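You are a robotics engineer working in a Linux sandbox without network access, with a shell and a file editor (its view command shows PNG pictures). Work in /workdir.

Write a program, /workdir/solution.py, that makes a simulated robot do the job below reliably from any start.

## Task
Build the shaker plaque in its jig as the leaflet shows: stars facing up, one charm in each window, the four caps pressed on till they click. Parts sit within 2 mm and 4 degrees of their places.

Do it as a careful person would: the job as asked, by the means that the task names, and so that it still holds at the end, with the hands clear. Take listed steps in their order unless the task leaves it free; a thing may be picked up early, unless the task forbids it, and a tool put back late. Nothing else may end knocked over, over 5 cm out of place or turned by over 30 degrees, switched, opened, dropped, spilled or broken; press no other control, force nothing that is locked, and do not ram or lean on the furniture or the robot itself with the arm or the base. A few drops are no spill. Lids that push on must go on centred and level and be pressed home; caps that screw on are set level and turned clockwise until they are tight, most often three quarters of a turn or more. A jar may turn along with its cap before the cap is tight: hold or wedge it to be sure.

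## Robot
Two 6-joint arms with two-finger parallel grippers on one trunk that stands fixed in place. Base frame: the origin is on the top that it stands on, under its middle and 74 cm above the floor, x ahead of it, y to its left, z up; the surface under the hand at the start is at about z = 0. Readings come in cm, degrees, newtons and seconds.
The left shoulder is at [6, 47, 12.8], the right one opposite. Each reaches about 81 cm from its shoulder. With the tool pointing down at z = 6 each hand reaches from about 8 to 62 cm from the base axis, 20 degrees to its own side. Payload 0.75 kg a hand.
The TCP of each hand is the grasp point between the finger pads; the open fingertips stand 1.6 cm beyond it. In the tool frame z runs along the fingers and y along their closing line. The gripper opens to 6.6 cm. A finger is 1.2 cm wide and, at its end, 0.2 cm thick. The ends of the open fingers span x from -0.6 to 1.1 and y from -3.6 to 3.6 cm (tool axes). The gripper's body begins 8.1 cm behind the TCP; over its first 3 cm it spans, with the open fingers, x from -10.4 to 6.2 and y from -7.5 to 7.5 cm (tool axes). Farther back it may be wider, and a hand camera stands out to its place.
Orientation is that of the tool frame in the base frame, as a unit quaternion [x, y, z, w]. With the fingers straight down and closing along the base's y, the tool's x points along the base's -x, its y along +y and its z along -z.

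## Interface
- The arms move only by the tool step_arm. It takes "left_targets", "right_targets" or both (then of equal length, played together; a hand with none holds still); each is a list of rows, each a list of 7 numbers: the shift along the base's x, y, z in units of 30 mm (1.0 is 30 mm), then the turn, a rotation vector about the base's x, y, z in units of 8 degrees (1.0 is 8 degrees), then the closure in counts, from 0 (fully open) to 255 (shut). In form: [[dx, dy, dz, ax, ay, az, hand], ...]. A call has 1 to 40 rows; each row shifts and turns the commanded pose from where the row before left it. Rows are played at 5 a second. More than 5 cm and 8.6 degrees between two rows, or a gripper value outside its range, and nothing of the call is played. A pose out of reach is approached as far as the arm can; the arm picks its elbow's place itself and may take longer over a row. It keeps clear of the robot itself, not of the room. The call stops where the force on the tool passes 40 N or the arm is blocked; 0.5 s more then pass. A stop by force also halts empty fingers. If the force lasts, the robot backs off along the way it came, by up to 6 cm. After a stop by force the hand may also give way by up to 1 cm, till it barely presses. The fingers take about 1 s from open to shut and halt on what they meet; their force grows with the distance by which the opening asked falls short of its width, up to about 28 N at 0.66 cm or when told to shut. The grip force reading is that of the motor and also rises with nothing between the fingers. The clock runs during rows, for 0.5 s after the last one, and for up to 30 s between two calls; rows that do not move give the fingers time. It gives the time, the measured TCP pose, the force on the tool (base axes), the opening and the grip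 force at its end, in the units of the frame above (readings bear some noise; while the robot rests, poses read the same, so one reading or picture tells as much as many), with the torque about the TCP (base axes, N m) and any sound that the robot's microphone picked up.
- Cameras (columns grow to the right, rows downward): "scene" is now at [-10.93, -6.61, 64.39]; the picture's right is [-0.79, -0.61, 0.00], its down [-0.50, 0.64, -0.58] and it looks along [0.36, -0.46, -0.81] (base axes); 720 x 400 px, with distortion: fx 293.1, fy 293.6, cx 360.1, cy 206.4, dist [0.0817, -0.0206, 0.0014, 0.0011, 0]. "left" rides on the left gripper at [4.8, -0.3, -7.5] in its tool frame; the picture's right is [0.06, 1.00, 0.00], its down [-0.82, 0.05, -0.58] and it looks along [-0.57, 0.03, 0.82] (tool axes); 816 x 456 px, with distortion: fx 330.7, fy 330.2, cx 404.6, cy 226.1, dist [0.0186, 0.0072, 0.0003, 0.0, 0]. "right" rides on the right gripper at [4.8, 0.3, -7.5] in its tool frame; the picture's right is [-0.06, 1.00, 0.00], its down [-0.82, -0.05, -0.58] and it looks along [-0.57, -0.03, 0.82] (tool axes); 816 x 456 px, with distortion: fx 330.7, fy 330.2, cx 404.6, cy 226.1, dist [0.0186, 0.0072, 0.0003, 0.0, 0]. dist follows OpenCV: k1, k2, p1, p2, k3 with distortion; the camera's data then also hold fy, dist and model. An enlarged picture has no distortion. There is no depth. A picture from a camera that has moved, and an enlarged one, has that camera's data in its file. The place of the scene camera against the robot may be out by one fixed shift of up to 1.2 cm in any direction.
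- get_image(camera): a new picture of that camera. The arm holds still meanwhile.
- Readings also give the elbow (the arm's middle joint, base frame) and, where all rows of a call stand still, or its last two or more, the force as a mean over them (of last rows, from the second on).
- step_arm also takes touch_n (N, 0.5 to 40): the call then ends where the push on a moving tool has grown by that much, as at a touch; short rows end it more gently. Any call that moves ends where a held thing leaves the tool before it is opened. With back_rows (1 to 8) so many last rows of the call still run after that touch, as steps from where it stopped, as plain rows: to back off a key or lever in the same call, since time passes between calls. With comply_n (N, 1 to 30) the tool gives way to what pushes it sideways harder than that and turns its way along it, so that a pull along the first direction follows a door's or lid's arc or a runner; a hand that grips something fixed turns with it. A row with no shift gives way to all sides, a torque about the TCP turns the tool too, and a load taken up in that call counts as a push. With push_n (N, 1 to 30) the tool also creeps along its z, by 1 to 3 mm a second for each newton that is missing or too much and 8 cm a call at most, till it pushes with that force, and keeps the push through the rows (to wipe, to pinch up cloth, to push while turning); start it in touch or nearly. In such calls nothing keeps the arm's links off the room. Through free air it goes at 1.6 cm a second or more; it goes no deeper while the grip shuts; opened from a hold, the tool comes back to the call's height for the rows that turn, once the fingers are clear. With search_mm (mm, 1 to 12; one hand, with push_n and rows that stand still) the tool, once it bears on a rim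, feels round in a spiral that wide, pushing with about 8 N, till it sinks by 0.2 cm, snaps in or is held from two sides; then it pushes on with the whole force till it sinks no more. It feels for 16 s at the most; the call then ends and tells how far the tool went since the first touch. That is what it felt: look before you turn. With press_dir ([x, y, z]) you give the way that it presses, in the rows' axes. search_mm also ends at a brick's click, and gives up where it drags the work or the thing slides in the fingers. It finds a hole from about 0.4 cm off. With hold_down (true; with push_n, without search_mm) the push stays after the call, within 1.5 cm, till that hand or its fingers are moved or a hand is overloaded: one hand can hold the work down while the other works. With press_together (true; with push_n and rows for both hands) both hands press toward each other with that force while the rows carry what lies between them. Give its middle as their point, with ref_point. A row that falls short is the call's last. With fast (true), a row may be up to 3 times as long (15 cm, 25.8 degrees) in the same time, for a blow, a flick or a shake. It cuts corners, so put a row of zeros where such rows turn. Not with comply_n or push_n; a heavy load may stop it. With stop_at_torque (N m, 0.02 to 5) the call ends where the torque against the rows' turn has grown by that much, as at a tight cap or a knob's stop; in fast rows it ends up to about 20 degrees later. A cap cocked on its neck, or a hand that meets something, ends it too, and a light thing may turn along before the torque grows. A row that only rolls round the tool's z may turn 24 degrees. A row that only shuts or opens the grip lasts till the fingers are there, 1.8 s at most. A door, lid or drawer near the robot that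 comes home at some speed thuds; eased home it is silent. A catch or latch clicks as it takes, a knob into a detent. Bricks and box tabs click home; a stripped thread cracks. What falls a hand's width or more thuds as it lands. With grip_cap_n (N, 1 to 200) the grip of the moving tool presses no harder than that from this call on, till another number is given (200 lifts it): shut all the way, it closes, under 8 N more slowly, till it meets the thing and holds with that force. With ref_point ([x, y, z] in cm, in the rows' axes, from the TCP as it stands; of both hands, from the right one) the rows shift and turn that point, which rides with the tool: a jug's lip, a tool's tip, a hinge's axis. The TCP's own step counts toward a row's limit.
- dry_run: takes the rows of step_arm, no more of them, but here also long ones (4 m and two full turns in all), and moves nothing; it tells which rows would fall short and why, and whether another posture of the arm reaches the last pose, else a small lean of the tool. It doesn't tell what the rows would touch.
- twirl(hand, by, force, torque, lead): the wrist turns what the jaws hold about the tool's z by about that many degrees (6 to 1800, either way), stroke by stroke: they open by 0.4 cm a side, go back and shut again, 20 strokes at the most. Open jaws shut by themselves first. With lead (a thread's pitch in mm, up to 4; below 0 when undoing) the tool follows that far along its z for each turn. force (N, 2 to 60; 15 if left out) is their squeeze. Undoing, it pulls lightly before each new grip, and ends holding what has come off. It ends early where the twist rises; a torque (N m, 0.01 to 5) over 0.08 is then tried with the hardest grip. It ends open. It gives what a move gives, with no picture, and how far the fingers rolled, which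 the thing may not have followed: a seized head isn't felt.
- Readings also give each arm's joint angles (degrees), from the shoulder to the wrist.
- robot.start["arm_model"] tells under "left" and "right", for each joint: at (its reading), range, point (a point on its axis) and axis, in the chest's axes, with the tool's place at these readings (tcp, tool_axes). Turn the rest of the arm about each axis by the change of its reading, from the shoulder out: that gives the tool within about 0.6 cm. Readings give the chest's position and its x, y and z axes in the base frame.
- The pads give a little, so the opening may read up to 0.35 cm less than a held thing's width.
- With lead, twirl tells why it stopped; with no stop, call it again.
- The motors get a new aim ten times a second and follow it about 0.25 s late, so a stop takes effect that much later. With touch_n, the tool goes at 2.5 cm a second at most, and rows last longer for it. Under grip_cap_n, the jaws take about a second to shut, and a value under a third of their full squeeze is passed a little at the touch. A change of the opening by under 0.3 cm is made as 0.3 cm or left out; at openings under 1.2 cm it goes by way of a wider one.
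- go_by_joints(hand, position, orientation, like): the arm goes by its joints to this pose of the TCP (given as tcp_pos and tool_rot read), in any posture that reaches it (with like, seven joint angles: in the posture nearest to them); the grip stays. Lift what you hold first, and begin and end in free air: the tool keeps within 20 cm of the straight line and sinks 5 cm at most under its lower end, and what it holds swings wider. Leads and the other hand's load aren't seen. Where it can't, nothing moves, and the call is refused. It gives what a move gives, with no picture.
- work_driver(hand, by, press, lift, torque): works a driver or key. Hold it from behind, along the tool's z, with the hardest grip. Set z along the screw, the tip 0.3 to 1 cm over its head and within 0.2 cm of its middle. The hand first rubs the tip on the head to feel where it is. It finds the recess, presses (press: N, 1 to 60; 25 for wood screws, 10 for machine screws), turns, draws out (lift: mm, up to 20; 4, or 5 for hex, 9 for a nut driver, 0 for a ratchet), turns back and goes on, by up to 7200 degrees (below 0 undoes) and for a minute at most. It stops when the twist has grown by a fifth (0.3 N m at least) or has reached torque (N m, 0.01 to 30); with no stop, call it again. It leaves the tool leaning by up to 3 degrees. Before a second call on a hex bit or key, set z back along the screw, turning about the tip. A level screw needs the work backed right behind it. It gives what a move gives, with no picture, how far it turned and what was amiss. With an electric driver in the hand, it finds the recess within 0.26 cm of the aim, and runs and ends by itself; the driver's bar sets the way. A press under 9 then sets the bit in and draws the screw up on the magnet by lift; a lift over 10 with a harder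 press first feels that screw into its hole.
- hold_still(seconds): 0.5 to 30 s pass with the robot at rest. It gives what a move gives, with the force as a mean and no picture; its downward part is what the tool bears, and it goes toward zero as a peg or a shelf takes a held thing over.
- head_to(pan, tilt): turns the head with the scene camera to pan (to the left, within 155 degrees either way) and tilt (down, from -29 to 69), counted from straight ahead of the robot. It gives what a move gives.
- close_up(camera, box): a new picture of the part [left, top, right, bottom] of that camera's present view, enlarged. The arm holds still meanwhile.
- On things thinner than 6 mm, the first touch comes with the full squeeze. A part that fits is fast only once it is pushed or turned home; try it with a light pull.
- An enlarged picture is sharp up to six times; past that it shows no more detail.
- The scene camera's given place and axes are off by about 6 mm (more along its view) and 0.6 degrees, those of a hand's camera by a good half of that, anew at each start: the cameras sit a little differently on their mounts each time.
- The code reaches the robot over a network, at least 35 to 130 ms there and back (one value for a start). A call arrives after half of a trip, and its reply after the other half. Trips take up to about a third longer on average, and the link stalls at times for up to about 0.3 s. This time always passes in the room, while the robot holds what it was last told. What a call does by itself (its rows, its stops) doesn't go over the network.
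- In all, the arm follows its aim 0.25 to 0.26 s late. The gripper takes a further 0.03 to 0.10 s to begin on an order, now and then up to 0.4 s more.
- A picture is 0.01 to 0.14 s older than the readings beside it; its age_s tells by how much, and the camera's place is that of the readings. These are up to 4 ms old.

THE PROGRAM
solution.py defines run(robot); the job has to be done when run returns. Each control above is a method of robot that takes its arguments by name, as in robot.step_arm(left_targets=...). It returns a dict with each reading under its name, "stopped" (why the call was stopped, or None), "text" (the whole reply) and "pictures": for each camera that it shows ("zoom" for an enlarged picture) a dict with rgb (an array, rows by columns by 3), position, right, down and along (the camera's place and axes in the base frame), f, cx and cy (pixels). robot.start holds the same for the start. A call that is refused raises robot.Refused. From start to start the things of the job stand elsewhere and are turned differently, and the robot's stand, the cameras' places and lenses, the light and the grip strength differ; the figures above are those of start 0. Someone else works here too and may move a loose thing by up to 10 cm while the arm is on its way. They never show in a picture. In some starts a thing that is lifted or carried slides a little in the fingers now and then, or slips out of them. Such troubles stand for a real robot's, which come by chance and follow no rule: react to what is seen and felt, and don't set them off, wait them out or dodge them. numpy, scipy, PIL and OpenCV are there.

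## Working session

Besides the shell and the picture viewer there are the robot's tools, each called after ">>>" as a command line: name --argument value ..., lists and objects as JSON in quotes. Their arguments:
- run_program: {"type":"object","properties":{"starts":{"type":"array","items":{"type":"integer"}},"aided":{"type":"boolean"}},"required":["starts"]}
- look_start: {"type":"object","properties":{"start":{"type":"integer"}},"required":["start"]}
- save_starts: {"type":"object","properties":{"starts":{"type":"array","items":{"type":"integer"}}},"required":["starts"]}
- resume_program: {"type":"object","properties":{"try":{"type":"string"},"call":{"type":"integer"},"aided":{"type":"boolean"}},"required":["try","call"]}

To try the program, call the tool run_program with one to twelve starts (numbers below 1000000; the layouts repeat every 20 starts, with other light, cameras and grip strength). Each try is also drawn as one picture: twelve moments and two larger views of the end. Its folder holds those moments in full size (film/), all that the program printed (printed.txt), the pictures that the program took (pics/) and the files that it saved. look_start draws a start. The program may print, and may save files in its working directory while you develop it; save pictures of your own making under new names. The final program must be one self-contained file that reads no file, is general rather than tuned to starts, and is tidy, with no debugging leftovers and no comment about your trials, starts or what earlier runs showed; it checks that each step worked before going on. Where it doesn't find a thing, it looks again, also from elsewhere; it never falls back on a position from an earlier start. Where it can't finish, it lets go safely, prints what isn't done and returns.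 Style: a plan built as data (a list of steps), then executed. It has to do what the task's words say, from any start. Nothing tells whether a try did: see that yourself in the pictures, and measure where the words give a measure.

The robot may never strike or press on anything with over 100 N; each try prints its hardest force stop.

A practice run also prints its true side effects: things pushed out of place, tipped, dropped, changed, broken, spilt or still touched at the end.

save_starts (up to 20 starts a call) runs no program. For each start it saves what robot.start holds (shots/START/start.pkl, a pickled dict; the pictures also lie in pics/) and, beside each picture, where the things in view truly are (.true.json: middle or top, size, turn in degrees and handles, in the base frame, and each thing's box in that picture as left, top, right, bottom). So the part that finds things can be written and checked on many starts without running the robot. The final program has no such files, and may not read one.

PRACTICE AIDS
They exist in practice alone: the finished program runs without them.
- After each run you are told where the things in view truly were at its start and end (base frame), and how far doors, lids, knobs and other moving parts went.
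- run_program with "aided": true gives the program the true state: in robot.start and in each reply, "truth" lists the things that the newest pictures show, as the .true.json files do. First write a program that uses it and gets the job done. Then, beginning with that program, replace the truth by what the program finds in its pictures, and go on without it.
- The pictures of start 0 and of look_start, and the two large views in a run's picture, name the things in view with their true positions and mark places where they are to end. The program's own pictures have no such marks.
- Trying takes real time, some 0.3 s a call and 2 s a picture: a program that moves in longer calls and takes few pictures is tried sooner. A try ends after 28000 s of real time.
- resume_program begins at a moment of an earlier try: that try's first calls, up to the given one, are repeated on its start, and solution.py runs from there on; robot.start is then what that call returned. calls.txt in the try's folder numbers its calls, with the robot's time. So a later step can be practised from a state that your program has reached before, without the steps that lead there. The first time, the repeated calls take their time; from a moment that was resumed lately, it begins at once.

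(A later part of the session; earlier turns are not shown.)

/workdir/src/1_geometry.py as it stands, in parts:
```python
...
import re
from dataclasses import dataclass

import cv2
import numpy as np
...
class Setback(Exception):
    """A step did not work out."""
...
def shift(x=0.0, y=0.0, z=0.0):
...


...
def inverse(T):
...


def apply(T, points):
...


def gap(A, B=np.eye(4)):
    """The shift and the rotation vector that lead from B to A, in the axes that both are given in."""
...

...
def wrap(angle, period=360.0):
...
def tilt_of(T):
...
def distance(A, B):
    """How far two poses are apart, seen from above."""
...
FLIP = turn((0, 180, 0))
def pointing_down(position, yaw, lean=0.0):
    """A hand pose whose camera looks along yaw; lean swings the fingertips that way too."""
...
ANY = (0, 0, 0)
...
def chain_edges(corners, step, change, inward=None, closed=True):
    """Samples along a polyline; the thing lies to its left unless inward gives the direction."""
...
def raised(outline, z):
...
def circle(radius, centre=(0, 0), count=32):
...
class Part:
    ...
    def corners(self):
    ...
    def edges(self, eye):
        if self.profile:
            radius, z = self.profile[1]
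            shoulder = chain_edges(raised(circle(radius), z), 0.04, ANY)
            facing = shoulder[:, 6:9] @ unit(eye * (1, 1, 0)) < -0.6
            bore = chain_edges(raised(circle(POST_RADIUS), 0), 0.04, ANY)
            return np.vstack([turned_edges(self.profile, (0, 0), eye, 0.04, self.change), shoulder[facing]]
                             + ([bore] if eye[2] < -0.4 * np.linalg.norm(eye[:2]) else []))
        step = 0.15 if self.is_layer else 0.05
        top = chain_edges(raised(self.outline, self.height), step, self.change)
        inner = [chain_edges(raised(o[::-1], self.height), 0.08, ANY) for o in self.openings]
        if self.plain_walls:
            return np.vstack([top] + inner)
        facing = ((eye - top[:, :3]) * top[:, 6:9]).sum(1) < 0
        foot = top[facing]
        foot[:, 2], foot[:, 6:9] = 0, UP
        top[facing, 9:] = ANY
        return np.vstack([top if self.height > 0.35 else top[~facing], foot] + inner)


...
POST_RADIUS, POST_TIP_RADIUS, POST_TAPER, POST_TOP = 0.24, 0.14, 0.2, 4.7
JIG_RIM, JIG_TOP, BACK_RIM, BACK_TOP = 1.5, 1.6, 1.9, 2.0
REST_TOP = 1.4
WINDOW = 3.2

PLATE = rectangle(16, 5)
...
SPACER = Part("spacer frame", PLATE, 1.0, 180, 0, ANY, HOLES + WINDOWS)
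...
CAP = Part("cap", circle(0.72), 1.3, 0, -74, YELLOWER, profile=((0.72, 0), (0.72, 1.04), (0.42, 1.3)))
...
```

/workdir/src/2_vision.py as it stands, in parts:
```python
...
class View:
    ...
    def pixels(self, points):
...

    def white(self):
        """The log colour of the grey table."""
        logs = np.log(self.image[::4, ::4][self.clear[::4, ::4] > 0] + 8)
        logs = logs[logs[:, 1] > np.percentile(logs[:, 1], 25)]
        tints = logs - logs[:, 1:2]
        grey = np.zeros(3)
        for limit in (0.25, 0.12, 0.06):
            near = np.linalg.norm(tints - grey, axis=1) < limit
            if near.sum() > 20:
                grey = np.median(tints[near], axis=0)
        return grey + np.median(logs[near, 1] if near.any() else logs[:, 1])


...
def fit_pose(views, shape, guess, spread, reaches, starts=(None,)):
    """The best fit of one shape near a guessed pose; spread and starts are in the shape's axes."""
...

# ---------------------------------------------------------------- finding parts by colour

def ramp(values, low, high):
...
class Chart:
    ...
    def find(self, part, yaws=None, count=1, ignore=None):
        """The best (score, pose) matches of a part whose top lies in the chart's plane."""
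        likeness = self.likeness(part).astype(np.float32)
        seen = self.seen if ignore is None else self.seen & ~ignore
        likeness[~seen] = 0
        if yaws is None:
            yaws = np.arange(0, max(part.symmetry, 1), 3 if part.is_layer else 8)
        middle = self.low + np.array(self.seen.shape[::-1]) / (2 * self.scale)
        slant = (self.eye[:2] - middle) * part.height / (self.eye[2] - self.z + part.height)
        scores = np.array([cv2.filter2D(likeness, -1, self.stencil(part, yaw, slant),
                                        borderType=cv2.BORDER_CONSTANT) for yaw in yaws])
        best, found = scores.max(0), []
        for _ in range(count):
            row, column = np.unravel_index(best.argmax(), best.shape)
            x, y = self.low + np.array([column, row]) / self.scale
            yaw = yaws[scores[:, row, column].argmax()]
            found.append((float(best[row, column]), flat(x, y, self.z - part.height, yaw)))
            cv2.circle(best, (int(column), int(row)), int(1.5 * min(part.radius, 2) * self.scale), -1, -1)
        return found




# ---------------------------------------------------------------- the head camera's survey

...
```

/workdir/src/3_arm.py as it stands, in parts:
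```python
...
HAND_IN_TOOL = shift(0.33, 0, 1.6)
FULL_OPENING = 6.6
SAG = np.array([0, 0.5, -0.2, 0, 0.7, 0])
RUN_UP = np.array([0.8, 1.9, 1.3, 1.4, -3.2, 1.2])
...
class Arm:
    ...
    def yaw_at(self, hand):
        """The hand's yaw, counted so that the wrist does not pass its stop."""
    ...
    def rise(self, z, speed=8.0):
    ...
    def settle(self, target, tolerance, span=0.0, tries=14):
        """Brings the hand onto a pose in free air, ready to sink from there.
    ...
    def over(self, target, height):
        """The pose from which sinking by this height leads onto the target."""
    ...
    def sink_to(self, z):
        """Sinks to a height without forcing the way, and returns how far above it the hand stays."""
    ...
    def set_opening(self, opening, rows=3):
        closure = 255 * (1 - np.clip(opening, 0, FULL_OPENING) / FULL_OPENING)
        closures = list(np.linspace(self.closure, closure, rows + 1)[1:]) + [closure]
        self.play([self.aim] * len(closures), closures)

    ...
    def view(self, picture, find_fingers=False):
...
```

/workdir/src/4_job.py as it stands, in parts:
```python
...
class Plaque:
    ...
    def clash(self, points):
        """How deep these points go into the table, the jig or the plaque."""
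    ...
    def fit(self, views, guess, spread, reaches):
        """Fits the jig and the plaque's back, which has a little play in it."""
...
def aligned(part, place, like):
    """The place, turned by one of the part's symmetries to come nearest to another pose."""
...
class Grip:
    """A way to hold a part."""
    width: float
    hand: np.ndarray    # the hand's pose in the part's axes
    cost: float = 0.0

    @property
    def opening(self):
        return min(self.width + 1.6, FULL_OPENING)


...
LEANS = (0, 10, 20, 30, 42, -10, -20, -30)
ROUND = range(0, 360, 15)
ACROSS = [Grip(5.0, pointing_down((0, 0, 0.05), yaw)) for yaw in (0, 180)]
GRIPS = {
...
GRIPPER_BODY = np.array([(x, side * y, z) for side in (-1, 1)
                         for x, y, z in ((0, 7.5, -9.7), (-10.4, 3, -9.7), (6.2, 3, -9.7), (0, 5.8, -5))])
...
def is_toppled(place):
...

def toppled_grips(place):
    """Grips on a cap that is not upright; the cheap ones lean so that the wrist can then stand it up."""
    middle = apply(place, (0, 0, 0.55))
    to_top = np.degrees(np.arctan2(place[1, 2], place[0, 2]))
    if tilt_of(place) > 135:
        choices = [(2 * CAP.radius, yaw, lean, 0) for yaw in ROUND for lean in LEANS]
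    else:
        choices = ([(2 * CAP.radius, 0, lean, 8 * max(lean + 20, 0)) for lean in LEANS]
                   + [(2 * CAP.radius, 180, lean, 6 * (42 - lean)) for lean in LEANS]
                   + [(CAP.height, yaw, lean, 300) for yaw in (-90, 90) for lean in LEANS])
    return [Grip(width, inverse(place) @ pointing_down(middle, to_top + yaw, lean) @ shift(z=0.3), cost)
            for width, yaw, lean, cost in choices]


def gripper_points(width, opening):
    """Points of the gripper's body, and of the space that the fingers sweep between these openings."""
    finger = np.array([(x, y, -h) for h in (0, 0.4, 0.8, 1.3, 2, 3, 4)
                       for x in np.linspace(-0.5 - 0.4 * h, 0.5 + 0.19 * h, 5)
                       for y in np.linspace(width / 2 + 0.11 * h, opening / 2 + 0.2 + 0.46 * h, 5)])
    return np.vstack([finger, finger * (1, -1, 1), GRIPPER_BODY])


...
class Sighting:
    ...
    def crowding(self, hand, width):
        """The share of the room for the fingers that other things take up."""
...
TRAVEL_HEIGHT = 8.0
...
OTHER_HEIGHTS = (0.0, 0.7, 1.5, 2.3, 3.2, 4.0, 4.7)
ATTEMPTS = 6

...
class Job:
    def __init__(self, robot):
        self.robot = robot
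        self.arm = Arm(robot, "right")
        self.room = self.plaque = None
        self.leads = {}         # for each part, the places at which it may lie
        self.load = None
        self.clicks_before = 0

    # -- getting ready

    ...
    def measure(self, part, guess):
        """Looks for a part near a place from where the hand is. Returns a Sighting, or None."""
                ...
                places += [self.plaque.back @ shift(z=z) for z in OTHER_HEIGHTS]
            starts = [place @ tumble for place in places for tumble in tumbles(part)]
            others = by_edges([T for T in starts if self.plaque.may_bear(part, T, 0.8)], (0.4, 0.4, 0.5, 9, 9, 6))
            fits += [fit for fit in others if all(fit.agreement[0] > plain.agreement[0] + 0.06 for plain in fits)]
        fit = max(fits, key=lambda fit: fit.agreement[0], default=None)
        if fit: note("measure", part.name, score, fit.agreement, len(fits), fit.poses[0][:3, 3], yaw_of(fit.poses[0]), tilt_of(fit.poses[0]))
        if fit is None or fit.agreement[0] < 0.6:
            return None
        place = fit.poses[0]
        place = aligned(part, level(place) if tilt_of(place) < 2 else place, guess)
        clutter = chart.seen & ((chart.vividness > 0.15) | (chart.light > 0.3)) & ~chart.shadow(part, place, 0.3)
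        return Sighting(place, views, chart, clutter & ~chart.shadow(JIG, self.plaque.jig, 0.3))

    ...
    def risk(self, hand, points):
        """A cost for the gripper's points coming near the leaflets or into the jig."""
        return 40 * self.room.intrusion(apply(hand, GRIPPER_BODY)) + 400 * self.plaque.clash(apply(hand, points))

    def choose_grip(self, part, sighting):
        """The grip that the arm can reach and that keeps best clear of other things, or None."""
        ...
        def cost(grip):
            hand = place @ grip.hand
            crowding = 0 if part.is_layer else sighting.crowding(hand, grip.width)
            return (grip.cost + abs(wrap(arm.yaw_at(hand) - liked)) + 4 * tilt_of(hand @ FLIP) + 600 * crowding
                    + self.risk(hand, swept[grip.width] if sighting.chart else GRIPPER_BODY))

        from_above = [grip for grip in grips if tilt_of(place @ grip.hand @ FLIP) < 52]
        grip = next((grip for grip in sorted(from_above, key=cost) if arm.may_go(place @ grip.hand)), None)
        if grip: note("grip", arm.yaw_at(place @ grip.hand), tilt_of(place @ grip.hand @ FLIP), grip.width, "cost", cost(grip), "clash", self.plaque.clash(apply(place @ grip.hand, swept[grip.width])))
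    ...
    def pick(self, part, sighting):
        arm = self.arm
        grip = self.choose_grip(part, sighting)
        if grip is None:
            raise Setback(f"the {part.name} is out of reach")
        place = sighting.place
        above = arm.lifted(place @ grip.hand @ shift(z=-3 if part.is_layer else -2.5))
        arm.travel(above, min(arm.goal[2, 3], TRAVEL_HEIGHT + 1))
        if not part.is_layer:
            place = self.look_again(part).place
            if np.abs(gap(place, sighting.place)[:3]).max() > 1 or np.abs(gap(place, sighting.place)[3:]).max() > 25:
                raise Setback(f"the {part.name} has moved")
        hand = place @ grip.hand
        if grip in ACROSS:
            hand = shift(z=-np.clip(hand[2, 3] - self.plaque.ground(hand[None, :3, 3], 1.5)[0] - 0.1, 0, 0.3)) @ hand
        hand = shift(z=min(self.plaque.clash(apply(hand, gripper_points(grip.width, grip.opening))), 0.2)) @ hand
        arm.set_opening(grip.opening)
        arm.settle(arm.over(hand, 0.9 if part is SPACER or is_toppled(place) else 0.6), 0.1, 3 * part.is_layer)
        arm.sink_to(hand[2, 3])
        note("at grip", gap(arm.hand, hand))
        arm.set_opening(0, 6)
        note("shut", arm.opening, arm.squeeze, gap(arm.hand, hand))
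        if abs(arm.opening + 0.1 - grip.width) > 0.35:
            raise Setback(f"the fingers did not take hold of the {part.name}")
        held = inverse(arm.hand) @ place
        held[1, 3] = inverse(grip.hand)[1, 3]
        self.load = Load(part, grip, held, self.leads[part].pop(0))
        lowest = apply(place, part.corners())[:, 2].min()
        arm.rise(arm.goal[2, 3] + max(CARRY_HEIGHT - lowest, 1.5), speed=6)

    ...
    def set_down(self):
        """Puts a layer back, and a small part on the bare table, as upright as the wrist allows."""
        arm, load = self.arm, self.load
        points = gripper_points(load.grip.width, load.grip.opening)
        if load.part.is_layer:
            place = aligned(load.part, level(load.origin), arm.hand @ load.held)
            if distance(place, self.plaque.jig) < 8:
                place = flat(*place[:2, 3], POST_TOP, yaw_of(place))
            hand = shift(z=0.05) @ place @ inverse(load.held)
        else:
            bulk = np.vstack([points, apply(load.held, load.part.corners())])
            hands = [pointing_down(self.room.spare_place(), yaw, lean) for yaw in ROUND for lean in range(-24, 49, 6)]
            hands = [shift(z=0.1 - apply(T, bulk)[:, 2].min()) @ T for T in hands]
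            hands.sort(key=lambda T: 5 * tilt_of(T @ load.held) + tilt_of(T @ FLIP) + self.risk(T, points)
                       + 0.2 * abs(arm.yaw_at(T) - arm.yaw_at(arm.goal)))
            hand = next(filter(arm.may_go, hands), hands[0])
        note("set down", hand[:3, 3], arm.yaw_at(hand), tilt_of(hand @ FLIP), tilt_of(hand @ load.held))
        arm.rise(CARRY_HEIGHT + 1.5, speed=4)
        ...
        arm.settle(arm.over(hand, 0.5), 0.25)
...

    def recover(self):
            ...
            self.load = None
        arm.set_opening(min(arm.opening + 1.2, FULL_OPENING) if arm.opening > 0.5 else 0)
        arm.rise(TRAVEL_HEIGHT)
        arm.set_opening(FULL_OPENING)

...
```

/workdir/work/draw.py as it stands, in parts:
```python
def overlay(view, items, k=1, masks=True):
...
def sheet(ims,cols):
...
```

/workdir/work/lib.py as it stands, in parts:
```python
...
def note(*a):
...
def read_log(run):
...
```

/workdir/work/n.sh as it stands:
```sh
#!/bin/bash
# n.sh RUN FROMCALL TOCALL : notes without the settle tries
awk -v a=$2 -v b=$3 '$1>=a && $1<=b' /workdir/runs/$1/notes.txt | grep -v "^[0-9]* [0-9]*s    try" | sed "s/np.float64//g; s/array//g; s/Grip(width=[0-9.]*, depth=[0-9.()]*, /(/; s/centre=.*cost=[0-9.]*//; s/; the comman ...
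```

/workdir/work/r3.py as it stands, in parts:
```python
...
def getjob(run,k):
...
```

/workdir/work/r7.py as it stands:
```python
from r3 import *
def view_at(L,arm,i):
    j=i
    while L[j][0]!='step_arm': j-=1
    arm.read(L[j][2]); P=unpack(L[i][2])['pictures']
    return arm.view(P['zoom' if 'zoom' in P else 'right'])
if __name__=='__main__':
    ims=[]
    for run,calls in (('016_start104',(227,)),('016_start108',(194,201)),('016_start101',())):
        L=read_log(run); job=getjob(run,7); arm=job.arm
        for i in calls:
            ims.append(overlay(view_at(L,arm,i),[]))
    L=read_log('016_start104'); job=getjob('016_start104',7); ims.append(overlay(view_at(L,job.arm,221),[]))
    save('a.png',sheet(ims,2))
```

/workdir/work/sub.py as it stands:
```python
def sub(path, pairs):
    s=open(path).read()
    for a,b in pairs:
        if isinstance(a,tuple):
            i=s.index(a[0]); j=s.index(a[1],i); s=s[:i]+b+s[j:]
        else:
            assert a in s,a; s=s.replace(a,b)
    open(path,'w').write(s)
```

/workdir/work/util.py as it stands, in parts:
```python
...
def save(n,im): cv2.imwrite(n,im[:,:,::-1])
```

```bash
cd /workdir/work; cat > q2.py <<'E'
from r7 import *
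run='018_start1005'; L=read_log(run); job=getjob(run,11); arm=job.arm
ims=[overlay(view_at(L,arm,i),[])[::2,::2] for i in (434,435,439,455,456,469,470,474,485)]
save('a.png',sheet(ims,3))
E
python q2.py; cd ..;  a=$(grep "===== 10" runs/018_start1020/notes.txt | head -1 | cut -d' ' -f1); work/n.sh 018_start1020 $a 800 170
```

```text
309 534s measure teal front frame 0.71 [0.95] 2 [ 28.85 -23.49 3.57] 89.84 0.08
309 534s laid [ 0.13 0.04 -0.03 -0.12 0.03 -0.28]
309 534s tint -0.73361063
309 534s ===== 10 cap_post 0 t 534.10
310 534s grip 45.00 0.00 1.44 cost 5.22 clash 0
313 538s measure cap 0.92 [0.99] 2 [ 20.42 -29.88 0.04] 0.24 0.06
314 538s grip 45.00 0.00 1.44 cost 4.89 clash 0
317 540s measure cap 0.87 [0.98] 2 [ 20.37 -29.87 0.02] 1.07 0.05
322 553s at grip [-0.04 -0.04 0. -0.33 0.4 0.04]
323 556s shut 1.34 31.10 [-0.05 -0.12 0.01 -0.54 0.57 0.25]
328 561s in hand cap [1.] [-0.04 -0.02 -0.01 -0.1 0.07 -0. ] 1.34
330 561s seated [0.91] [-0.11 0.06 0.01 -0.03 0.01 -0.22]
330 561s post [1.] [ 0.06 -0.06 -0. 0. 0. -0. ]
333 569s INJECTED cap [ 27.41 -17.3 6.14] 0.00
333 569s SETBACK injected slip
337 575s ===== 10 cap_post 0 t 575.40
338 575s grip 61.19 0.00 1.44 cost 7.01 clash 0.55
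341 577s measure cap 0.73 [0.88] 7 [ 27.72 -16.76 4.65] 67.80 88.40
341 577s truth (([ 27.4, -16.8, 4.7]), {'tilt': 90})
342 577s grip -19.37 20.00 1.44 cost 153.66 clash 0
345 585s measure cap 0.62 [0.96] 2 [ 27.65 -16.74 4.7 ] 70.64 88.44
345 585s truth (([ 27.4, -16.8, 4.7]), {'tilt': 90})
350 598s at grip [-0.1 -0.11 -0.16 -0.23 0.2 0.15]
351 601s shut 1.34 33.10 [-0.07 -0.07 -0.25 -0.38 0.22 -0.05]
353 602s set down [ 15.75 -19.5 0.53] -15.00 48.00 20.31
362 626s grip 75.00 0.00 1.44 cost 4.54 clash 0
365 633s measure cap 0.91 [1.] 2 [ 15.02 -19.54 0.05] 0.31 0.07
366 633s grip 75.00 0.00 1.44 cost 3.21 clash 0
369 635s measure cap 0.89 [1.] 2 [ 15. -19.55 0.08] 0.58 0.09
374 648s at grip [ 0.05 0.13 -0.03 0.19 -0.12 0.15]
375 650s shut 1.34 31.50 [ 0.05 0.11 -0.04 0.12 -0.03 -0.01]
380 656s in hand cap [0.99] [-0.01 -0.01 -0.01 0.08 0.32 -0. ] 1.34
382 656s seated [0.95] [ 0.03 0.05 -0. -0. -0.01 -0.1 ]
382 656s post [0.9] [ 0.01 -0.04 -0. 0. 0. -0. ]
391 681s in hand cap [0.92] [ 0. 0. -0.03 0.25 -0.2 -0. ] 1.34
392 684s entered 0.02 [-0.07 -0.01 -0.33 -0.04 0.17 -0.02] [-0.3 0. 1.3] (([ 26.2, -16.4, 5. ]), {'tilt': 0})
394 684s in hand cap [1.] [-0. -0. 0.02 0.02 -0.09 -0. ] 1.34
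395 685s press 5 [ 27.07 -16.56 4.49] [1.8 3.2 2.5] 0
396 686s press 10 [ 27.07 -16.55 4.37] [2.2 2.5 9.2] 0
402 694s measure cap 0.72 [0.93] 2 [ 27.07 -16.67 4.29] -0.23 0.11
408 709s press 8 [ 27. -16.63 5.47] [ 0.4 1.1 11. ] 0
409 710s SOUND snap
409 710s press 14 [ 27. -16.59 5.33] [ 1.3 0.8 17.8] 1
412 715s cap 1 (([ 26.2, -16.4, 4.7]), {'tilt': 0})
412 715s ===== 11 cap_post 1 t 715.40
413 715s grip 60.00 0.00 1.44 cost 5.56 clash 0
416 719s measure cap 0.91 [1.] 2 [34.89 -6.41 0.1 ] 0.40 0.03
417 719s grip 60.00 0.00 1.44 cost 5.45 clash 0
420 721s measure cap 0.88 [1.] 2 [34.89 -6.39 0.1 ] 0.53 0.02
424 732s at grip [-0.04 -0. 0.04 0.1 -0.14 -0.04]
425 735s shut 1.34 33.40 [-0.09 -0.06 -0.12 -0.13 0.26 -0.15]
430 740s in hand cap [0.99] [-0. 0. 0. 0.11 0.09 -0. ] 1.34
432 740s seated [0.84] [ 0.03 0.02 -0. -0.01 -0.01 0.15]
432 740s post [0.94] [ 0.04 -0.08 -0. 0. 0. 0. ]
436 752s INJECTED cap [ 30.45 -16.87 5.66] 0.00
436 752s SETBACK injected slip
440 758s ===== 11 cap_post 1 t 758.50
441 758s grip 45.45 0.00 1.44 cost 5.51 clash 0
444 760s measure cap 0.05 [0.26] 31 [ 31.87 -20.29 2.1 ] -0.57 91.60
444 760s truth (([ 26.2, -16.4, 4.7]), {'tilt': 0})
446 767s spot cap [(0.78, [33.8, -25.6], 0), (0.73, [40.9, -12.9], 0), (0.61, [27.2, -2.4], 0)]
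447 767s grip 45.00 0.00 1.44 cost 7.40 clash 1.85
450 770s measure cap 0.79 [0.95] 8 [ 34.1 -25.92 0.7 ] 59.23 92.32
450 770s truth (([ 32.7, -25.3, 0.7]), {'tilt': 90})
451 770s grip -34.37 0.00 1.44 cost 812.81 clash 1.22
454 778s measure cap 0.70 [0.87] 2 [ 34.13 -25.9 0.57] 55.50 92.34
454 778s truth (([ 32.7, -25.3, 0.7]), {'tilt': 90})
457 788s SETBACK something is in the way of the hand
461 795s ===== 11 cap_post 1 t 795.00
462 795s grip 40.52 0.00 1.44 cost 3.66 clash 0.88
465 799s measure cap 0.68 [0.95] 11 [ 34.09 -25.95 0.79] 58.84 91.82
465 799s truth (([ 32.7, -25.3, 0.7]), {'tilt': 90})
466 799s grip -34.45 0.00 1.44 cost 775.68 clash 1.13
469 807s measure cap 0.69 [0.83] 2 [ 34.08 -25.89 0.76] 55.60 91.79
469 807s truth (([ 32.7, -25.3, 0.7]), {'tilt': 90})
473 819s at grip [ 0.26 0.16 0.95 1.09 -0.78 -0.29]
474 821s STOPPED stopped in row 4 (right hand): the force on the tool passed its limit at 50 N (the readings are from after the stop)
474 821s SETBACK the arm stopped: stopped in row 4 (right hand): the force on the tool passed its limit at 50 N (the readings are from after the stop)
478 828s ===== 11 cap_post 1 t 828.50
479 828s grip 40.60 0.00 1.44 cost 3.67 clash 0.69
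482 833s measure cap 0.70 [0.97] 11 [ 34.08 -25.96 0.83] 59.82 92.16
482 833s truth (([ 32.7, -25.3, 0.7]), {'tilt': 90})
483 833s grip -34.37 0.00 1.44 cost 757.86 clash 1.09
486 840s measure cap 0.70 [0.85] 2 [ 34.11 -25.89 0.72] 55.72 92.18
486 840s truth (([ 32.7, -25.3, 0.7]), {'tilt': 90})
495 869s at grip [ 0.28 0.28 1. 1.14 -1.11 -0.14]
496 870s STOPPED stopped in row 2 (right hand): the force on the tool passed its limit at 51 N (the readings are from after the stop)
496 870s SETBACK the arm stopped: stopped in row 2 (right hand): the force on the tool passed its limit at 51 N (the readings are from after the stop)
500 877s ===== 11 cap_post 1 t 877.20
501 877s grip 40.68 0.00 1.44 cost 3.77 clash 0.73
504 881s measure cap 0.67 [0.93] 9 [ 34.07 -25.96 0.78] 59.04 91.93
504 881s truth (([ 32.7, -25.3, 0.7]), {'tilt': 90})
505 881s grip -34.45 0.00 1.44 cost 779.23 clash 1.14
508 888s measure cap 0.71 [0.84] 2 [ 34.11 -25.84 0.71] 55.62 91.97
508 888s truth (([ 32.7, -25.3, 0.7]), {'tilt': 90})
512 901s at grip [ 0.24 0.23 1. 0.99 -0.8 0.41]
513 902s STOPPED stopped in row 3 (right hand): the force on the tool passed its limit at 50 N (the readings are from after the stop)
513 902s SETBACK the arm stopped: stopped in row 3 (right hand): the force on the tool passed its limit at 50 N (the readings are from after the stop)
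517 910s ===== 11 cap_post 1 t 909.60
518 910s grip 40.59 0.00 1.44 cost 3.64 clash 0.74
521 914s measure cap 0.71 [0.98] 10 [ 34.09 -25.92 0.68] 59.55 92.54
521 914s truth (([ 32.7, -25.3, 0.7]), {'tilt': 90})
522 914s grip -34.39 0.00 1.44 cost 821.76 clash 1.25
525 921s measure cap 0.71 [0.84] 2 [ 34.11 -25.89 0.63] 55.67 92.57
525 921s truth (([ 32.7, -25.3, 0.7]), {'tilt': 90})
529 934s SETBACK something is in the way of the hand
```

View /workdir/work/a.png

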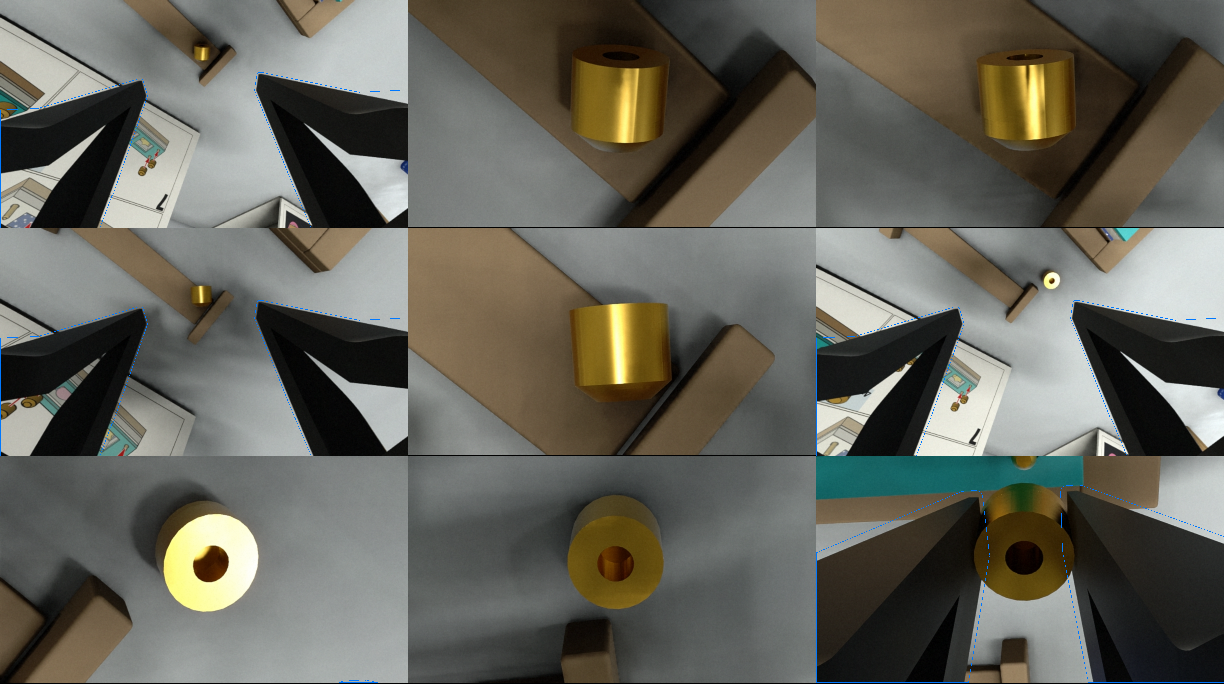

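```bash
cd /workdir; for r in 22 31 1005 1020; do echo $r; work/n.sh 018_start$r 0 800 170 | grep "placed\|at window\|laid\|SETB\|errors" | grep -v "laid \[ *-\?[0-9][0-9]\?\.[0-9]* *-\?[0-9][0-9]\." | head -18; done
```

```text
22
21 35s errors [-1.26 -0.63 -0.18 -0.09 -0.21 0.02 0.16 0.34 -0.6 -0.24 -1.9 -2.07 -0.16 -0.41 -0.09 0.02 0.37 0.21]
28 45s laid [11.03 0.02 -0.65 -0.13 0.19 0.01]
56 92s laid [ 0. 0.12 -0.04 -0.13 0.19 0.05]
91 143s laid [ 0.04 0.07 -0.08 0.09 0.05 0.09]
119 188s at window [ 0.05 -0.04 0.47 -0.16 0. 0.18] [-0.5 -0.9 0.6]
124 194s placed [ 0.17 -0.05 0.03 0.07 0.06 -0.02] (([ 27.9, -19.1, 2.8]), {'tilt': 0})
149 233s placed [ 0.04 -0.01 0.02 0.11 0.04 0.64] (([ 27.8, -19. , 2.8]), {'tilt': 0})
175 274s at window [-0.06 -0.08 0.42 -0.49 0.19 -0.06] [-1.5 -2.4 0.1]
182 291s at window [ 0.06 -0.02 0.55 0.11 -0.13 -0.06] [-0.6 -0.5 0.3]
187 297s placed [ 0.04 -0.04 0.03 0.09 0.08 -0.05] (([ 27.9, -23.2, 2.8]), {'tilt': 0})
214 340s at window [-0.03 -0.11 0.38 -0.07 0.13 0.04] [-0.8 -1.7 -0.1]
221 354s at window [-0.05 -0.03 0.4 0.05 0.17 -0.2 ] [-0.9 -0.4 0.7]
226 360s placed [-0.12 -0.04 -0.04 0.09 0.06 -0. ] (([ 27.7, -27.3, 2.8]), {'tilt': 0})
261 413s laid [-0.02 -0.08 -0.31 -0.09 0.13 0.18]
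293 461s laid [ 0.05 0.05 -0.05 -0.13 0.07 0.09]
31
21 35s errors [ 0.82 -0.48 -0.28 -0.39 0.81 -0.03 -0.22 -1.04 -0.46 0.91 0.7 -4.02 -0.28 -0.02 0.79 0.02 -0.15 -0.08]
28 46s laid [10.82 -0.4 -0.63 -0.06 0.05 -7.91]
55 92s laid [ 0.08 0.09 0. -0.07 0.04 -0.22]
94 160s laid [ 0.03 0.05 -0.06 0.19 0.18 0.07]
119 199s at window [-0.02 0.04 0.43 -0.14 0.41 0.12] [-0.9 -1.5 1.5]
124 205s placed [-0.02 0.08 0.05 0.18 0.18 -0.63] (([ 27.9, -19.4, 2.8]), {'tilt': 0})
149 243s at window [-0. 0.03 0.6 -0.09 -0.05 -0.02] [0. 0. 0.5]
154 249s placed [ 0.06 0.04 0.04 0.18 0.18 -0.56] (([ 27.8, -23.3, 2.8]), {'tilt': 0})
181 296s at window [ 0. -0.03 0.61 -0.01 0.1 -0.01] [-0.9 -0.3 1.1]
186 303s placed [-0.13 -0.04 -0. 0.17 0.17 -0. ] (([ 27.7, -27.4, 2.8]), {'tilt': 0})
218 356s laid [-0.04 0.2 -0.24 -0.07 0.05 0.31]
251 411s laid [-0.02 0.02 -0.04 -0.06 0.04 -0.26]
1005
21 35s errors [-0.17 0.01 -0.12 -0.44 0.59 -0.07 -0.44 -0.6 -0.42 1.29 -0.11 0.93 0.21 -0.02 0.31 -0.11 -0.21 -0.19]
28 46s laid [11.33 0.03 -0.68 -0.08 -0.01 6.88]
56 99s laid [ 0.15 0.12 0.01 -0.08 -0. -0.04]
94 161s laid [ 0.04 0.06 -0.04 0.29 0.1 -0.06]
123 210s at window [ 0.05 0.11 0.65 0.1 -0.24 0.09] [-1.5 0.3 0.2]
130 228s at window [-0.01 -0.05 0.54 -0.16 0.07 -0.03] [-1.6 -2.2 0.2]
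135 234s placed [ 0.02 -0. 0.06 0.31 0.1 0.21] (([ 27.9, -19.1, 2.8]), {'tilt': 0})
165 287s at window [ 0.05 -0.03 0.66 0.18 -0.1 -0.05] [-1. -1.2 0.3]
170 294s placed [ 0.02 -0.02 0.03 0.26 0.1 0.05] (([ 27.9, -23.2, 2.8]), {'tilt': 0})
178 301s SETBACK the disc charm is not where it should be
222 366s at window [-0.04 -0.06 0.57 0.4 -0.02 0.2 ] [-0.3 -1.4 1.4]
227 372s placed [-0.1 -0.05 -0.02 0.17 0.08 -0. ] (([ 27.8, -27.3, 2.8]), {'tilt': 0})
261 430s laid [-0.05 -0.09 -0.28 -0.05 0.01 0.4 ]
301 506s laid [ 0.08 0.08 -0.04 -0.06 -0. -0.02]
332 549s SETBACK injected slip
421 706s SETBACK injected slip
444 743s SETBACK the arm stopped: stopped in row 7 (right hand): the held thing left the tool
462 775s SETBACK the fingers did not take hold of the cap
1020
21 35s errors [ 1.26 0.16 -0.22 -0.64 0.09 0.15 0.95 -0.38 -0.08 -3.45 1.44 -0.42 -0. -0.09 0.99 0.11 -0.22 -0.03]
28 46s laid [10.33 -0.51 -0.64 -0.17 0.05 -3.37]
56 96s laid [ 0.18 0.08 -0. -0.17 0.04 -0.1 ]
96 167s laid [ 0.04 0.08 -0.05 0.17 0.12 0.11]
123 209s at window [-0.05 -0.03 0.46 -0.16 -0.01 0.05] [-1. -1.4 -0.2]
128 215s placed [-0.09 0.1 0.01 0.05 0.09 0.31] (([ 28. , -19.3, 2.8]), {'tilt': 0})
157 265s at window [-0.04 -0.12 0.34 -0.59 0.33 -0.29] [-2.1 -1.8 0.3]
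167 291s at window [-0.13 -0.02 0.38 -0.42 0.18 -0.03] [-1.9 -0.4 0.7]
175 309s at window [-0.01 -0.04 0.33 -0.39 0.29 -0.06] [-1.4 -0.9 0.3]
180 315s placed [-0.33 -0.1 0.03 0.14 0.11 -0.89] (([ 27.6, -23.5, 2.8]), {'tilt': 0})
205 355s placed [ 0.08 0.1 0.04 0.16 0.11 -0.38] (([ 28. , -23.2, 2.8]), {'tilt': 0})
232 397s at window [-0.06 0.01 0.47 0.38 -0.3 0.34] [ 0.5 -0.4 1.3]
237 404s placed [ 0.03 -0.02 -0.05 0.2 0.1 -0. ] (([ 27.8, -27.4, 2.8]), {'tilt': 0})
274 473s laid [-0. -0.1 -0.35 -0.17 0.03 0.06]
309 534s laid [ 0.13 0.04 -0.03 -0.12 0.03 -0.28]
333 569s SETBACK injected slip
436 752s SETBACK injected slip
457 788s SETBACK something is in the way of the hand
```

```bash
cd /workdir/work; cat > q3.py <<'E'
from lib import *
for run in sys.argv[1:]:
    L=read_log(run); last={}
    steps={int(l.split()[0]):' '.join(l.split()[3:7]) for l in open(f'/workdir/runs/{run}/notes.txt') if '=====' in l}
    for i,(n,k,r) in enumerate(L):
        if i in steps and i>100: print(i,steps[i])
        tr=r.get('truth')
        if not tr or i<100: continue
        tr=tr['things'] if isinstance(tr,dict) else tr
        out=[]
        for t in tr:
            if any(w in t['name'] for w in('charm','starry','spacer','plaque back')) and abs(t['centre'][0]-27.9)<0.6 and t['centre'][2]<3.0:
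                c=tuple(t['centre'][:2])
                if last.get(t['name'])!=c: out.append((t['name'].split()[1],c)); last[t['name']]=c
        if out: print('   ',i,out)
E
python q3.py 018_start22
```

```text
    100 [('backing', (27.9, -23.1)), ('spacer', (28.0, -23.1)), ('back', (27.9, -23.2))]
    120 [('backing', (28.0, -23.1)), ('star', (28.0, -19.1)), ('back', (28.0, -23.2))]
    121 [('backing', (27.9, -23.1)), ('spacer', (27.9, -23.1)), ('star', (27.9, -19.1)), ('back', (27.9, -23.2))]
    138 [('spacer', (27.8, -23.1))]
    143 [('star', (27.8, -19.0))]
149 6 put_in heart charm
    183 [('spacer', (27.9, -23.1)), ('heart', (27.9, -23.1))]
    184 [('spacer', (27.8, -23.1)), ('star', (27.7, -19.1)), ('heart', (27.9, -23.2))]
187 7 put_in disc charm
    222 [('heart', (27.8, -23.2)), ('disc', (27.7, -27.2))]
    223 [('backing', (27.9, -23.2)), ('spacer', (27.8, -23.2)), ('star', (27.7, -19.2)), ('disc', (27.7, -27.3))]
226 8 lay clear pane
    252 [('heart', (27.8, -23.3))]
    253 [('backing', (27.9, -23.3)), ('spacer', (27.8, -23.3)), ('disc', (27.7, -27.4)), ('back', (27.9, -23.3))]
    254 [('disc', (27.7, -27.3)), ('back', (27.9, -23.2))]
261 9 lay teal front
    285 [('star', (27.6, -19.2)), ('back', (27.8, -23.2))]
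293 10 cap_post 0 t
    320 [('heart', (27.7, -23.3))]
    323 [('heart', (27.8, -23.3)), ('disc', (27.7, -27.4)), ('back', (27.8, -23.3))]
    324 [('heart', (27.7, -23.3))]
    325 [('heart', (27.8, -23.3))]
    326 [('back', (27.9, -23.3))]
    336 [('heart', (27.7, -23.3)), ('back', (27.8, -23.3))]
    337 [('heart', (27.8, -23.3)), ('disc', (27.7, -27.3))]
    338 [('back', (27.9, -23.2))]
    339 [('disc', (27.7, -27.4)), ('back', (27.9, -23.3))]
    340 [('back', (27.8, -23.3))]
341 11 cap_post 1 t
    371 [('back', (27.9, -23.3))]
    372 [('back', (27.8, -23.3))]
    376 [('back', (27.9, -23.3))]
    378 [('back', (27.8, -23.3))]
    388 [('back', (27.9, -23.3))]
    389 [('star', (27.6, -19.3))]
    390 [('back', (27.8, -23.3))]
    391 [('heart', (27.8, -23.4))]
392 12 cap_post 2 t
    419 [('heart', (27.8, -23.3)), ('back', (27.9, -23.3))]
    436 [('heart', (27.7, -23.3)), ('back', (27.8, -23.3))]
    439 [('heart', (27.8, -23.3))]
    441 [('back', (27.9, -23.3))]
    453 [('heart', (27.7, -23.3)), ('back', (27.8, -23.3))]
    455 [('heart', (27.7, -23.4))]
456 13 cap_post 3 t
    482 [('heart', (27.8, -23.3)), ('back', (27.9, -23.3))]
    499 [('heart', (27.8, -23.4))]
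    503 [('heart', (27.7, -23.4)), ('back', (27.8, -23.3))]
    512 [('back', (27.9, -23.3))]
    513 [('heart', (27.8, -23.4))]
    516 [('heart', (27.7, -23.4))]
```

```bash
cd /workdir/work; cat > q4.py <<'E'
# bore test on all logged cap measurements
from r7 import *
def bore_edges(eye): return chain_edges(raised(circle(POST_RADIUS), CAP.height), 0.04, (-1,-1,-1))
for run in sys.argv[1:]:
    L=read_log(run); job=getjob(run,10); arm=job.arm; out=[]
    for l in open(f'/workdir/runs/{run}/notes.txt'):
        m=re.match(r'(\d+) \d+s measure cap (\S+) \[(\S+)\] \d+ \[(.*)\] (\S+) (\S+)',l)
        if not m or float(m[6])>50 or float(m[3])<0.6: continue
        v=view_at(L,arm,int(m[1])); T=shift(*map(float,m[4].split()))
        f=fit_pose([v],bore_edges,T,(0.1,0.1,0.3,0.01,0.01,0.01),(0.25,0.15,0.08,0.04))
        out.append(f'{m[1]}:{f.agreement[0]:.2f}')
    print(run,*out)
E
python q4.py 018_start1005 018_start1020 018_start22 018_start31
```

```text
018_start1005 305:0.35 309:0.30 348:0.30 352:0.57 387:0.24 401:0.16 405:0.68 470:0.73 474:0.65 542:0.70 546:0.65 614:0.70 618:0.70
018_start1020 313:0.30 317:0.16 365:0.32 369:0.19 402:0.76 416:0.19 420:0.41
018_start22 297:0.43 301:0.27 330:0.30 345:0.22 349:0.57 382:0.14 396:0.16 400:0.19 446:0.78 460:0.54 464:0.62 506:0.43
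018_start31 255:0.49 259:0.43 295:0.27 310:0.22 314:0.41 343:0.43 358:0.16 362:0.16 410:0.76 424:0.35 428:0.68 462:0.19
```

```bash
cd /workdir/work; cat > q5.py <<'E'
from r7 import *
ims=[]
for run,calls in (('018_start1005',(405,470,474,542,546,618)),('018_start1020',(402,420)),('018_start22',(446,464)),('018_start31',(410,428))):
    L=read_log(run); job=getjob(run,10); arm=job.arm
    for i in calls: ims.append(cv2.resize(overlay(view_at(L,arm,i),[],masks=False)[48:408,228:588],(200,200),interpolation=cv2.INTER_AREA))
save('a.png',sheet(ims,6))
E
python q5.py
```

```text
(no output)
```

View /workdir/work/a.png

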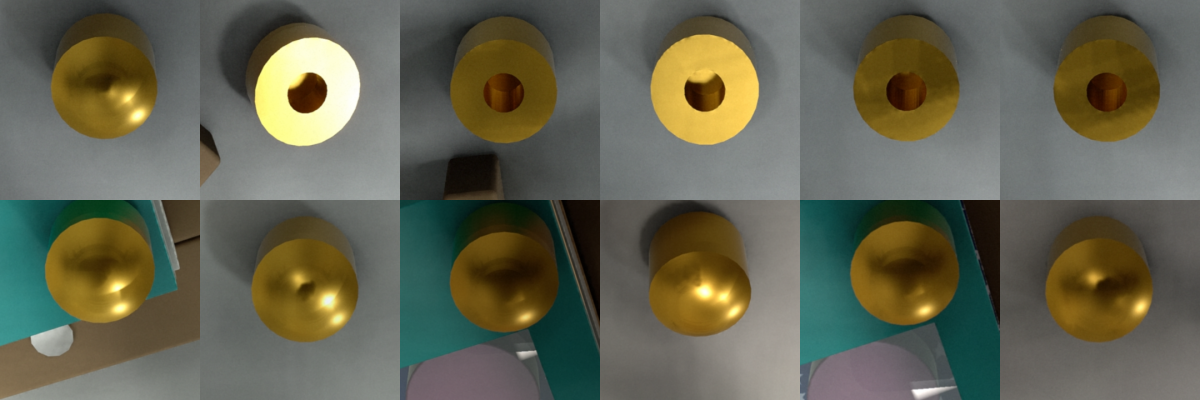

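```bash
cd /workdir/work; cat > q4.py <<'E'
from r7 import *
def contrast(v,T):
    inner,outer=(np.log(v.image[...,1][tuple(np.round(v.pixels(apply(T,raised(circle(r),1.04)))).astype(int).T[::-1])]+8) for r in (0.21,0.33))
    return np.percentile(outer-inner,35)
for run in sys.argv[1:]:
    L=read_log(run); job=getjob(run,10); arm=job.arm; out=[]
    for l in open(f'/workdir/runs/{run}/notes.txt'):
        m=re.match(r'(\d+) \d+s measure cap (\S+) \[(\S+)\] \d+ \[(.*)\] (\S+) (\S+)',l)
        if not m or float(m[6])>50 or float(m[3])<0.6: continue
        v=view_at(L,arm,int(m[1])); T=shift(*map(float,m[4].split()))
        out.append(f'{m[1]}:{contrast(v,T):.2f}')
    print(run,*out)
E
python q4.py 018_start1005 018_start1020 018_start22 018_start31
```

```text
018_start1005 305:-0.00 309:-0.35 348:-0.24 352:-0.09 387:-0.41 401:-0.33 405:0.03 470:1.77 474:0.51 542:0.95 546:0.69 614:1.12 618:0.59
018_start1020 313:-0.13 317:-0.17 365:-0.22 369:-0.30 402:0.15 416:-0.19 420:-0.08
018_start22 297:-0.09 301:-0.15 330:-0.21 345:-0.36 349:0.09 382:-0.31 396:-0.41 400:-0.45 446:0.20 460:-0.30 464:-0.28 506:-0.38
018_start31 255:0.01 259:-0.22 295:-0.08 310:-0.32 314:-0.28 343:-0.41 358:-0.44 362:-0.37 410:0.26 424:-0.25 428:0.11 462:-0.34
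```

```bash
cd /workdir/work; python - <<'E'
from sub import sub
sub('q4.py',[(('def contrast','for run in'),'''def contrast(v,T):
    def light(r,c): return np.log(v.image[...,1][tuple(np.round(v.pixels(apply(T,raised(circle(r,c),1.04)))).astype(int).T[::-1])]+8)
    return max(np.percentile(light(0.295,c)-light(0.245,c),35) for c in [(0,0),*circle(0.03,count=8)])
''')])
E
python q4.py 018_start1005 018_start1020 018_start22 018_start31
```

```text
018_start1005 305:0.02 309:-0.11 348:-0.09 352:-0.01 387:-0.15 401:-0.10 405:0.04 470:1.53 474:0.79 542:1.00 546:0.66 614:1.14 618:0.66
018_start1020 313:-0.03 317:-0.05 365:-0.04 369:-0.09 402:0.08 416:-0.06 420:-0.03
018_start22 297:-0.00 301:-0.01 330:-0.05 345:-0.11 349:0.05 382:-0.08 396:-0.10 400:-0.17 446:0.08 460:-0.10 464:-0.08 506:-0.11
018_start31 255:0.02 259:-0.06 295:-0.01 310:-0.11 314:-0.08 343:-0.16 358:-0.18 362:-0.13 410:0.09 424:-0.08 428:0.04 462:-0.13
```

```bash
cd /workdir/work; rm -rf src_018; cp -r ../src src_018; python - <<'E'
from sub import sub
sub('../src/1_geometry.py',[("bore = chain_edges(raised(circle(POST_RADIUS), 0), 0.04, ANY)","bore = chain_edges(raised(circle(BORE_RADIUS), 0), 0.04, ANY)"),
("REST_TOP = 1.4\n","REST_TOP = 1.4\nBORE_RADIUS = 0.27\n")])
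sub('../src/2_vision.py',[("""    def white(self):""","""    def light(self, points):
        \"\"\"The log brightness at these points.\"\"\"
        column, row = np.clip(np.round(self.pixels(points)), 0, self.size - 1).astype(int).T
        return np.log(self.image[row, column, 1] + 8)

    def white(self):"""),
("""# ---------------------------------------------------------------- finding parts by colour
""","""def shows_bore(view, face):
    \"\"\"Whether a cap's face has the sharp, dark hole of its open end.\"\"\"
    def step(centre):
        inner, outer = (apply(face, raised(circle(BORE_RADIUS + d, centre), 0)) for d in (-0.025, 0.025))
        return np.percentile(view.light(outer) - view.light(inner), 35)

    return max(map(step, [(0, 0), *circle(0.03, count=8)])) > 0.33


# ---------------------------------------------------------------- finding parts by colour
"""),("return found\n\n\n\n\n","return found\n\n\n")])
sub('../src/4_job.py',[
("""    cost: float = 0.0

    @property
    def opening""","""    cost: float = 0.0
    slack: float = 0.35     # how much narrower the part may turn out to be

    @property
    def opening"""),
(("def toppled_grips","def gripper_points"),'''def toppled_grips(place):
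    """Grips on a cap that is not upright; the cheap ones lean so that the wrist can then stand it up."""
    middle = apply(place, (0, 0, 0.55))
    to_top = np.degrees(np.arctan2(place[1, 2], place[0, 2]))
    grips = []
    for yaw, lean in product(ROUND, LEANS):
        hand = inverse(place) @ pointing_down(middle, to_top + yaw, lean) @ shift(z=0.3)
        width = np.ptp(apply(inverse(hand), CAP.corners())[:, 1])
        tilt = min(tilt_of(pointing_down(middle, 0, other) @ inverse(hand)) for other in SETTING_LEANS)
        grips.append(Grip(width, hand, 6 * max(tilt, 20) + 300 * max(width - 2 * CAP.radius, 0), width - 1))
    return grips


'''),
("ROUND = range(0, 360, 15)\n","SETTING_LEANS = range(-24, 49, 6)\nROUND = range(0, 360, 15)\n"),
("for yaw in ROUND for lean in range(-24, 49, 6)]","for yaw in ROUND for lean in SETTING_LEANS]"),
("""        place = fit.poses[0]
        place = aligned(part,""","""        place = fit.poses[0]
        if part is CAP and not is_toppled(place) and shows_bore(views[-1], face := place @ shift(z=CAP.profile[1][1])):
            place = face @ FLIP
        place = aligned(part,"""),
("""        self.load = None
        self.clicks_before = 0
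""","""        self.load = None
        self.blocked = []       # hand poses at which the fingers came down on something
        self.clicks_before = 0
"""),
("""            crowding = 0 if part.is_layer else sighting.crowding(hand, grip.width)
            return (grip.cost + abs(wrap(arm.yaw_at(hand) - liked)) + 4 * tilt_of(hand @ FLIP) + 600 * crowding
                    + self.risk(hand, swept[grip.width] if sighting.chart else GRIPPER_BODY))
""","""            crowding = 0 if part.is_layer else sighting.crowding(hand, grip.width)
            tried = sum(distance(hand, T) < 1.5 and abs(wrap(arm.yaw_at(hand) - arm.yaw_at(T), 180)) < 35
                        for T in self.blocked)
            return (grip.cost + abs(wrap(arm.yaw_at(hand) - liked)) + 4 * tilt_of(hand @ FLIP) + 600 * crowding
                    + 1000 * tried + self.risk(hand, swept[grip.width] if sighting.chart else GRIPPER_BODY))
"""),
("+ 400 * self.plaque.clash(apply(hand, points))","+ 1000 * self.plaque.clash(apply(hand, points))"),
("""        arm.settle(arm.over(hand, 0.9 if part is SPACER or is_toppled(place) else 0.6), 0.1, 3 * part.is_layer)
        arm.sink_to(hand[2, 3])
        note("at grip", gap(arm.hand, hand))
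""","""        self.blocked.append(hand)
        arm.settle(arm.over(hand, 0.9 if part is SPACER or is_toppled(place) else 0.6), 0.1, 3 * part.is_layer)
        if arm.sink_to(hand[2, 3]) > 0.3:
            raise Setback(f"the fingers do not get down beside the {part.name}")
        note("at grip", gap(arm.hand, hand), arm.force)
"""),
("""        if abs(arm.opening + 0.1 - grip.width) > 0.35:
            raise Setback(f"the fingers did not take hold of the {part.name}")
""","""        if not -grip.slack < arm.opening + 0.1 - grip.width < 0.35:
            raise Setback(f"the fingers did not take hold of the {part.name}")
        self.blocked.pop()
"""),
("""        arm.set_opening(min(arm.opening + 1.2, FULL_OPENING) if arm.opening > 0.5 else 0)
        arm.rise(TRAVEL_HEIGHT)
""","""        if arm.closure == SHUT and arm.opening > 0.5:
            arm.set_opening(arm.opening + 1.0)
        arm.rise(TRAVEL_HEIGHT)
"""),
("ATTEMPTS = 6","ATTEMPTS = 9"),
])
sub('../src/1_geometry.py',[("from dataclasses import dataclass\n","from dataclasses import dataclass\nfrom itertools import product\n")])
sub('../src/3_arm.py',[("FULL_OPENING = 6.6\n","FULL_OPENING, SHUT = 6.6, 255\n"),("closure = 255 * (1","closure = SHUT * (1")])
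E
cat > q6.py <<'E'
from r7 import *
import time
VERBOSE[0]=True
class R:
    def dry_run(s,**k): return {'text':''}
for run,i,g in (('018_start1020',450,(33.8,-25.6,0)),('018_start1020',341,(27.4,-17.3,4)),('018_start1005',435,(39.1,-19.2,0)),('018_start1005',470,(35.3,-16.6,0))):
    L=read_log(run); job=getjob(run,10); arm=job.arm; job.blocked=[]; arm.robot=R()
    w=view_at(L,arm,i-1); z=view_at(L,arm,i); arm.look=lambda: w; arm.zoom=lambda *a: z
    t=time.time(); s=job.measure(CAP,shift(*g)); t1=time.time()
    for k in range(3):
        gr=job.choose_grip(CAP,s); job.blocked.append(s.place@gr.hand)
    print(tilt_of(s.place),t1-t,(time.time()-t1)/3)
E
python q6.py
```

```text
0 measure cap 0.79 [0.95] 7 [ 34.1  -25.91   0.7 ] 59.21 92.30
0 grip -4.36 10.00 1.89 cost 698.19 clash 0
0 grip -4.36 10.00 1.89 cost 1698.19 clash 0
0 grip 40.64 10.00 1.63 cost 1934.83 clash 1.30
92.30236873325147 1.850675344467163 0.14931639035542807
0 measure cap 0.73 [0.88] 10 [ 27.72 -16.76   4.65] 67.83 88.41
0 grip -19.36 20.00 1.44 cost 276.12 clash 0
0 grip 25.64 0.00 1.93 cost 519.01 clash 0
0 grip 70.64 0.00 1.34 cost 880.80 clash 0.33
88.41122713188949 1.3691895008087158 0.14822165171305338
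0 measure cap 0.74 [0.92] 3 [ 38.42 -19.58   0.92] -55.27 91.85
0 grip 37.90 10.00 1.44 cost 537.14 clash 0
0 grip 82.90 20.00 1.94 cost 588.37 clash 0
0 grip 127.90 0.00 1.35 cost 851.73 clash 0
91.85096025230314 0.9892632961273193 0.13355271021525064
0 measure cap 0.51 [0.84] 2 [ 35.39 -16.52   0.14] 0.24 0.11
0 grip 39.14 30.00 1.44 cost 797.45 clash 0
0 grip 114.14 30.00 1.44 cost 800.74 clash 0
0 grip -5.86 10.00 1.44 cost 823.60 clash 0
179.88560187422706 0.08054208755493164 0.1465311050415039
```

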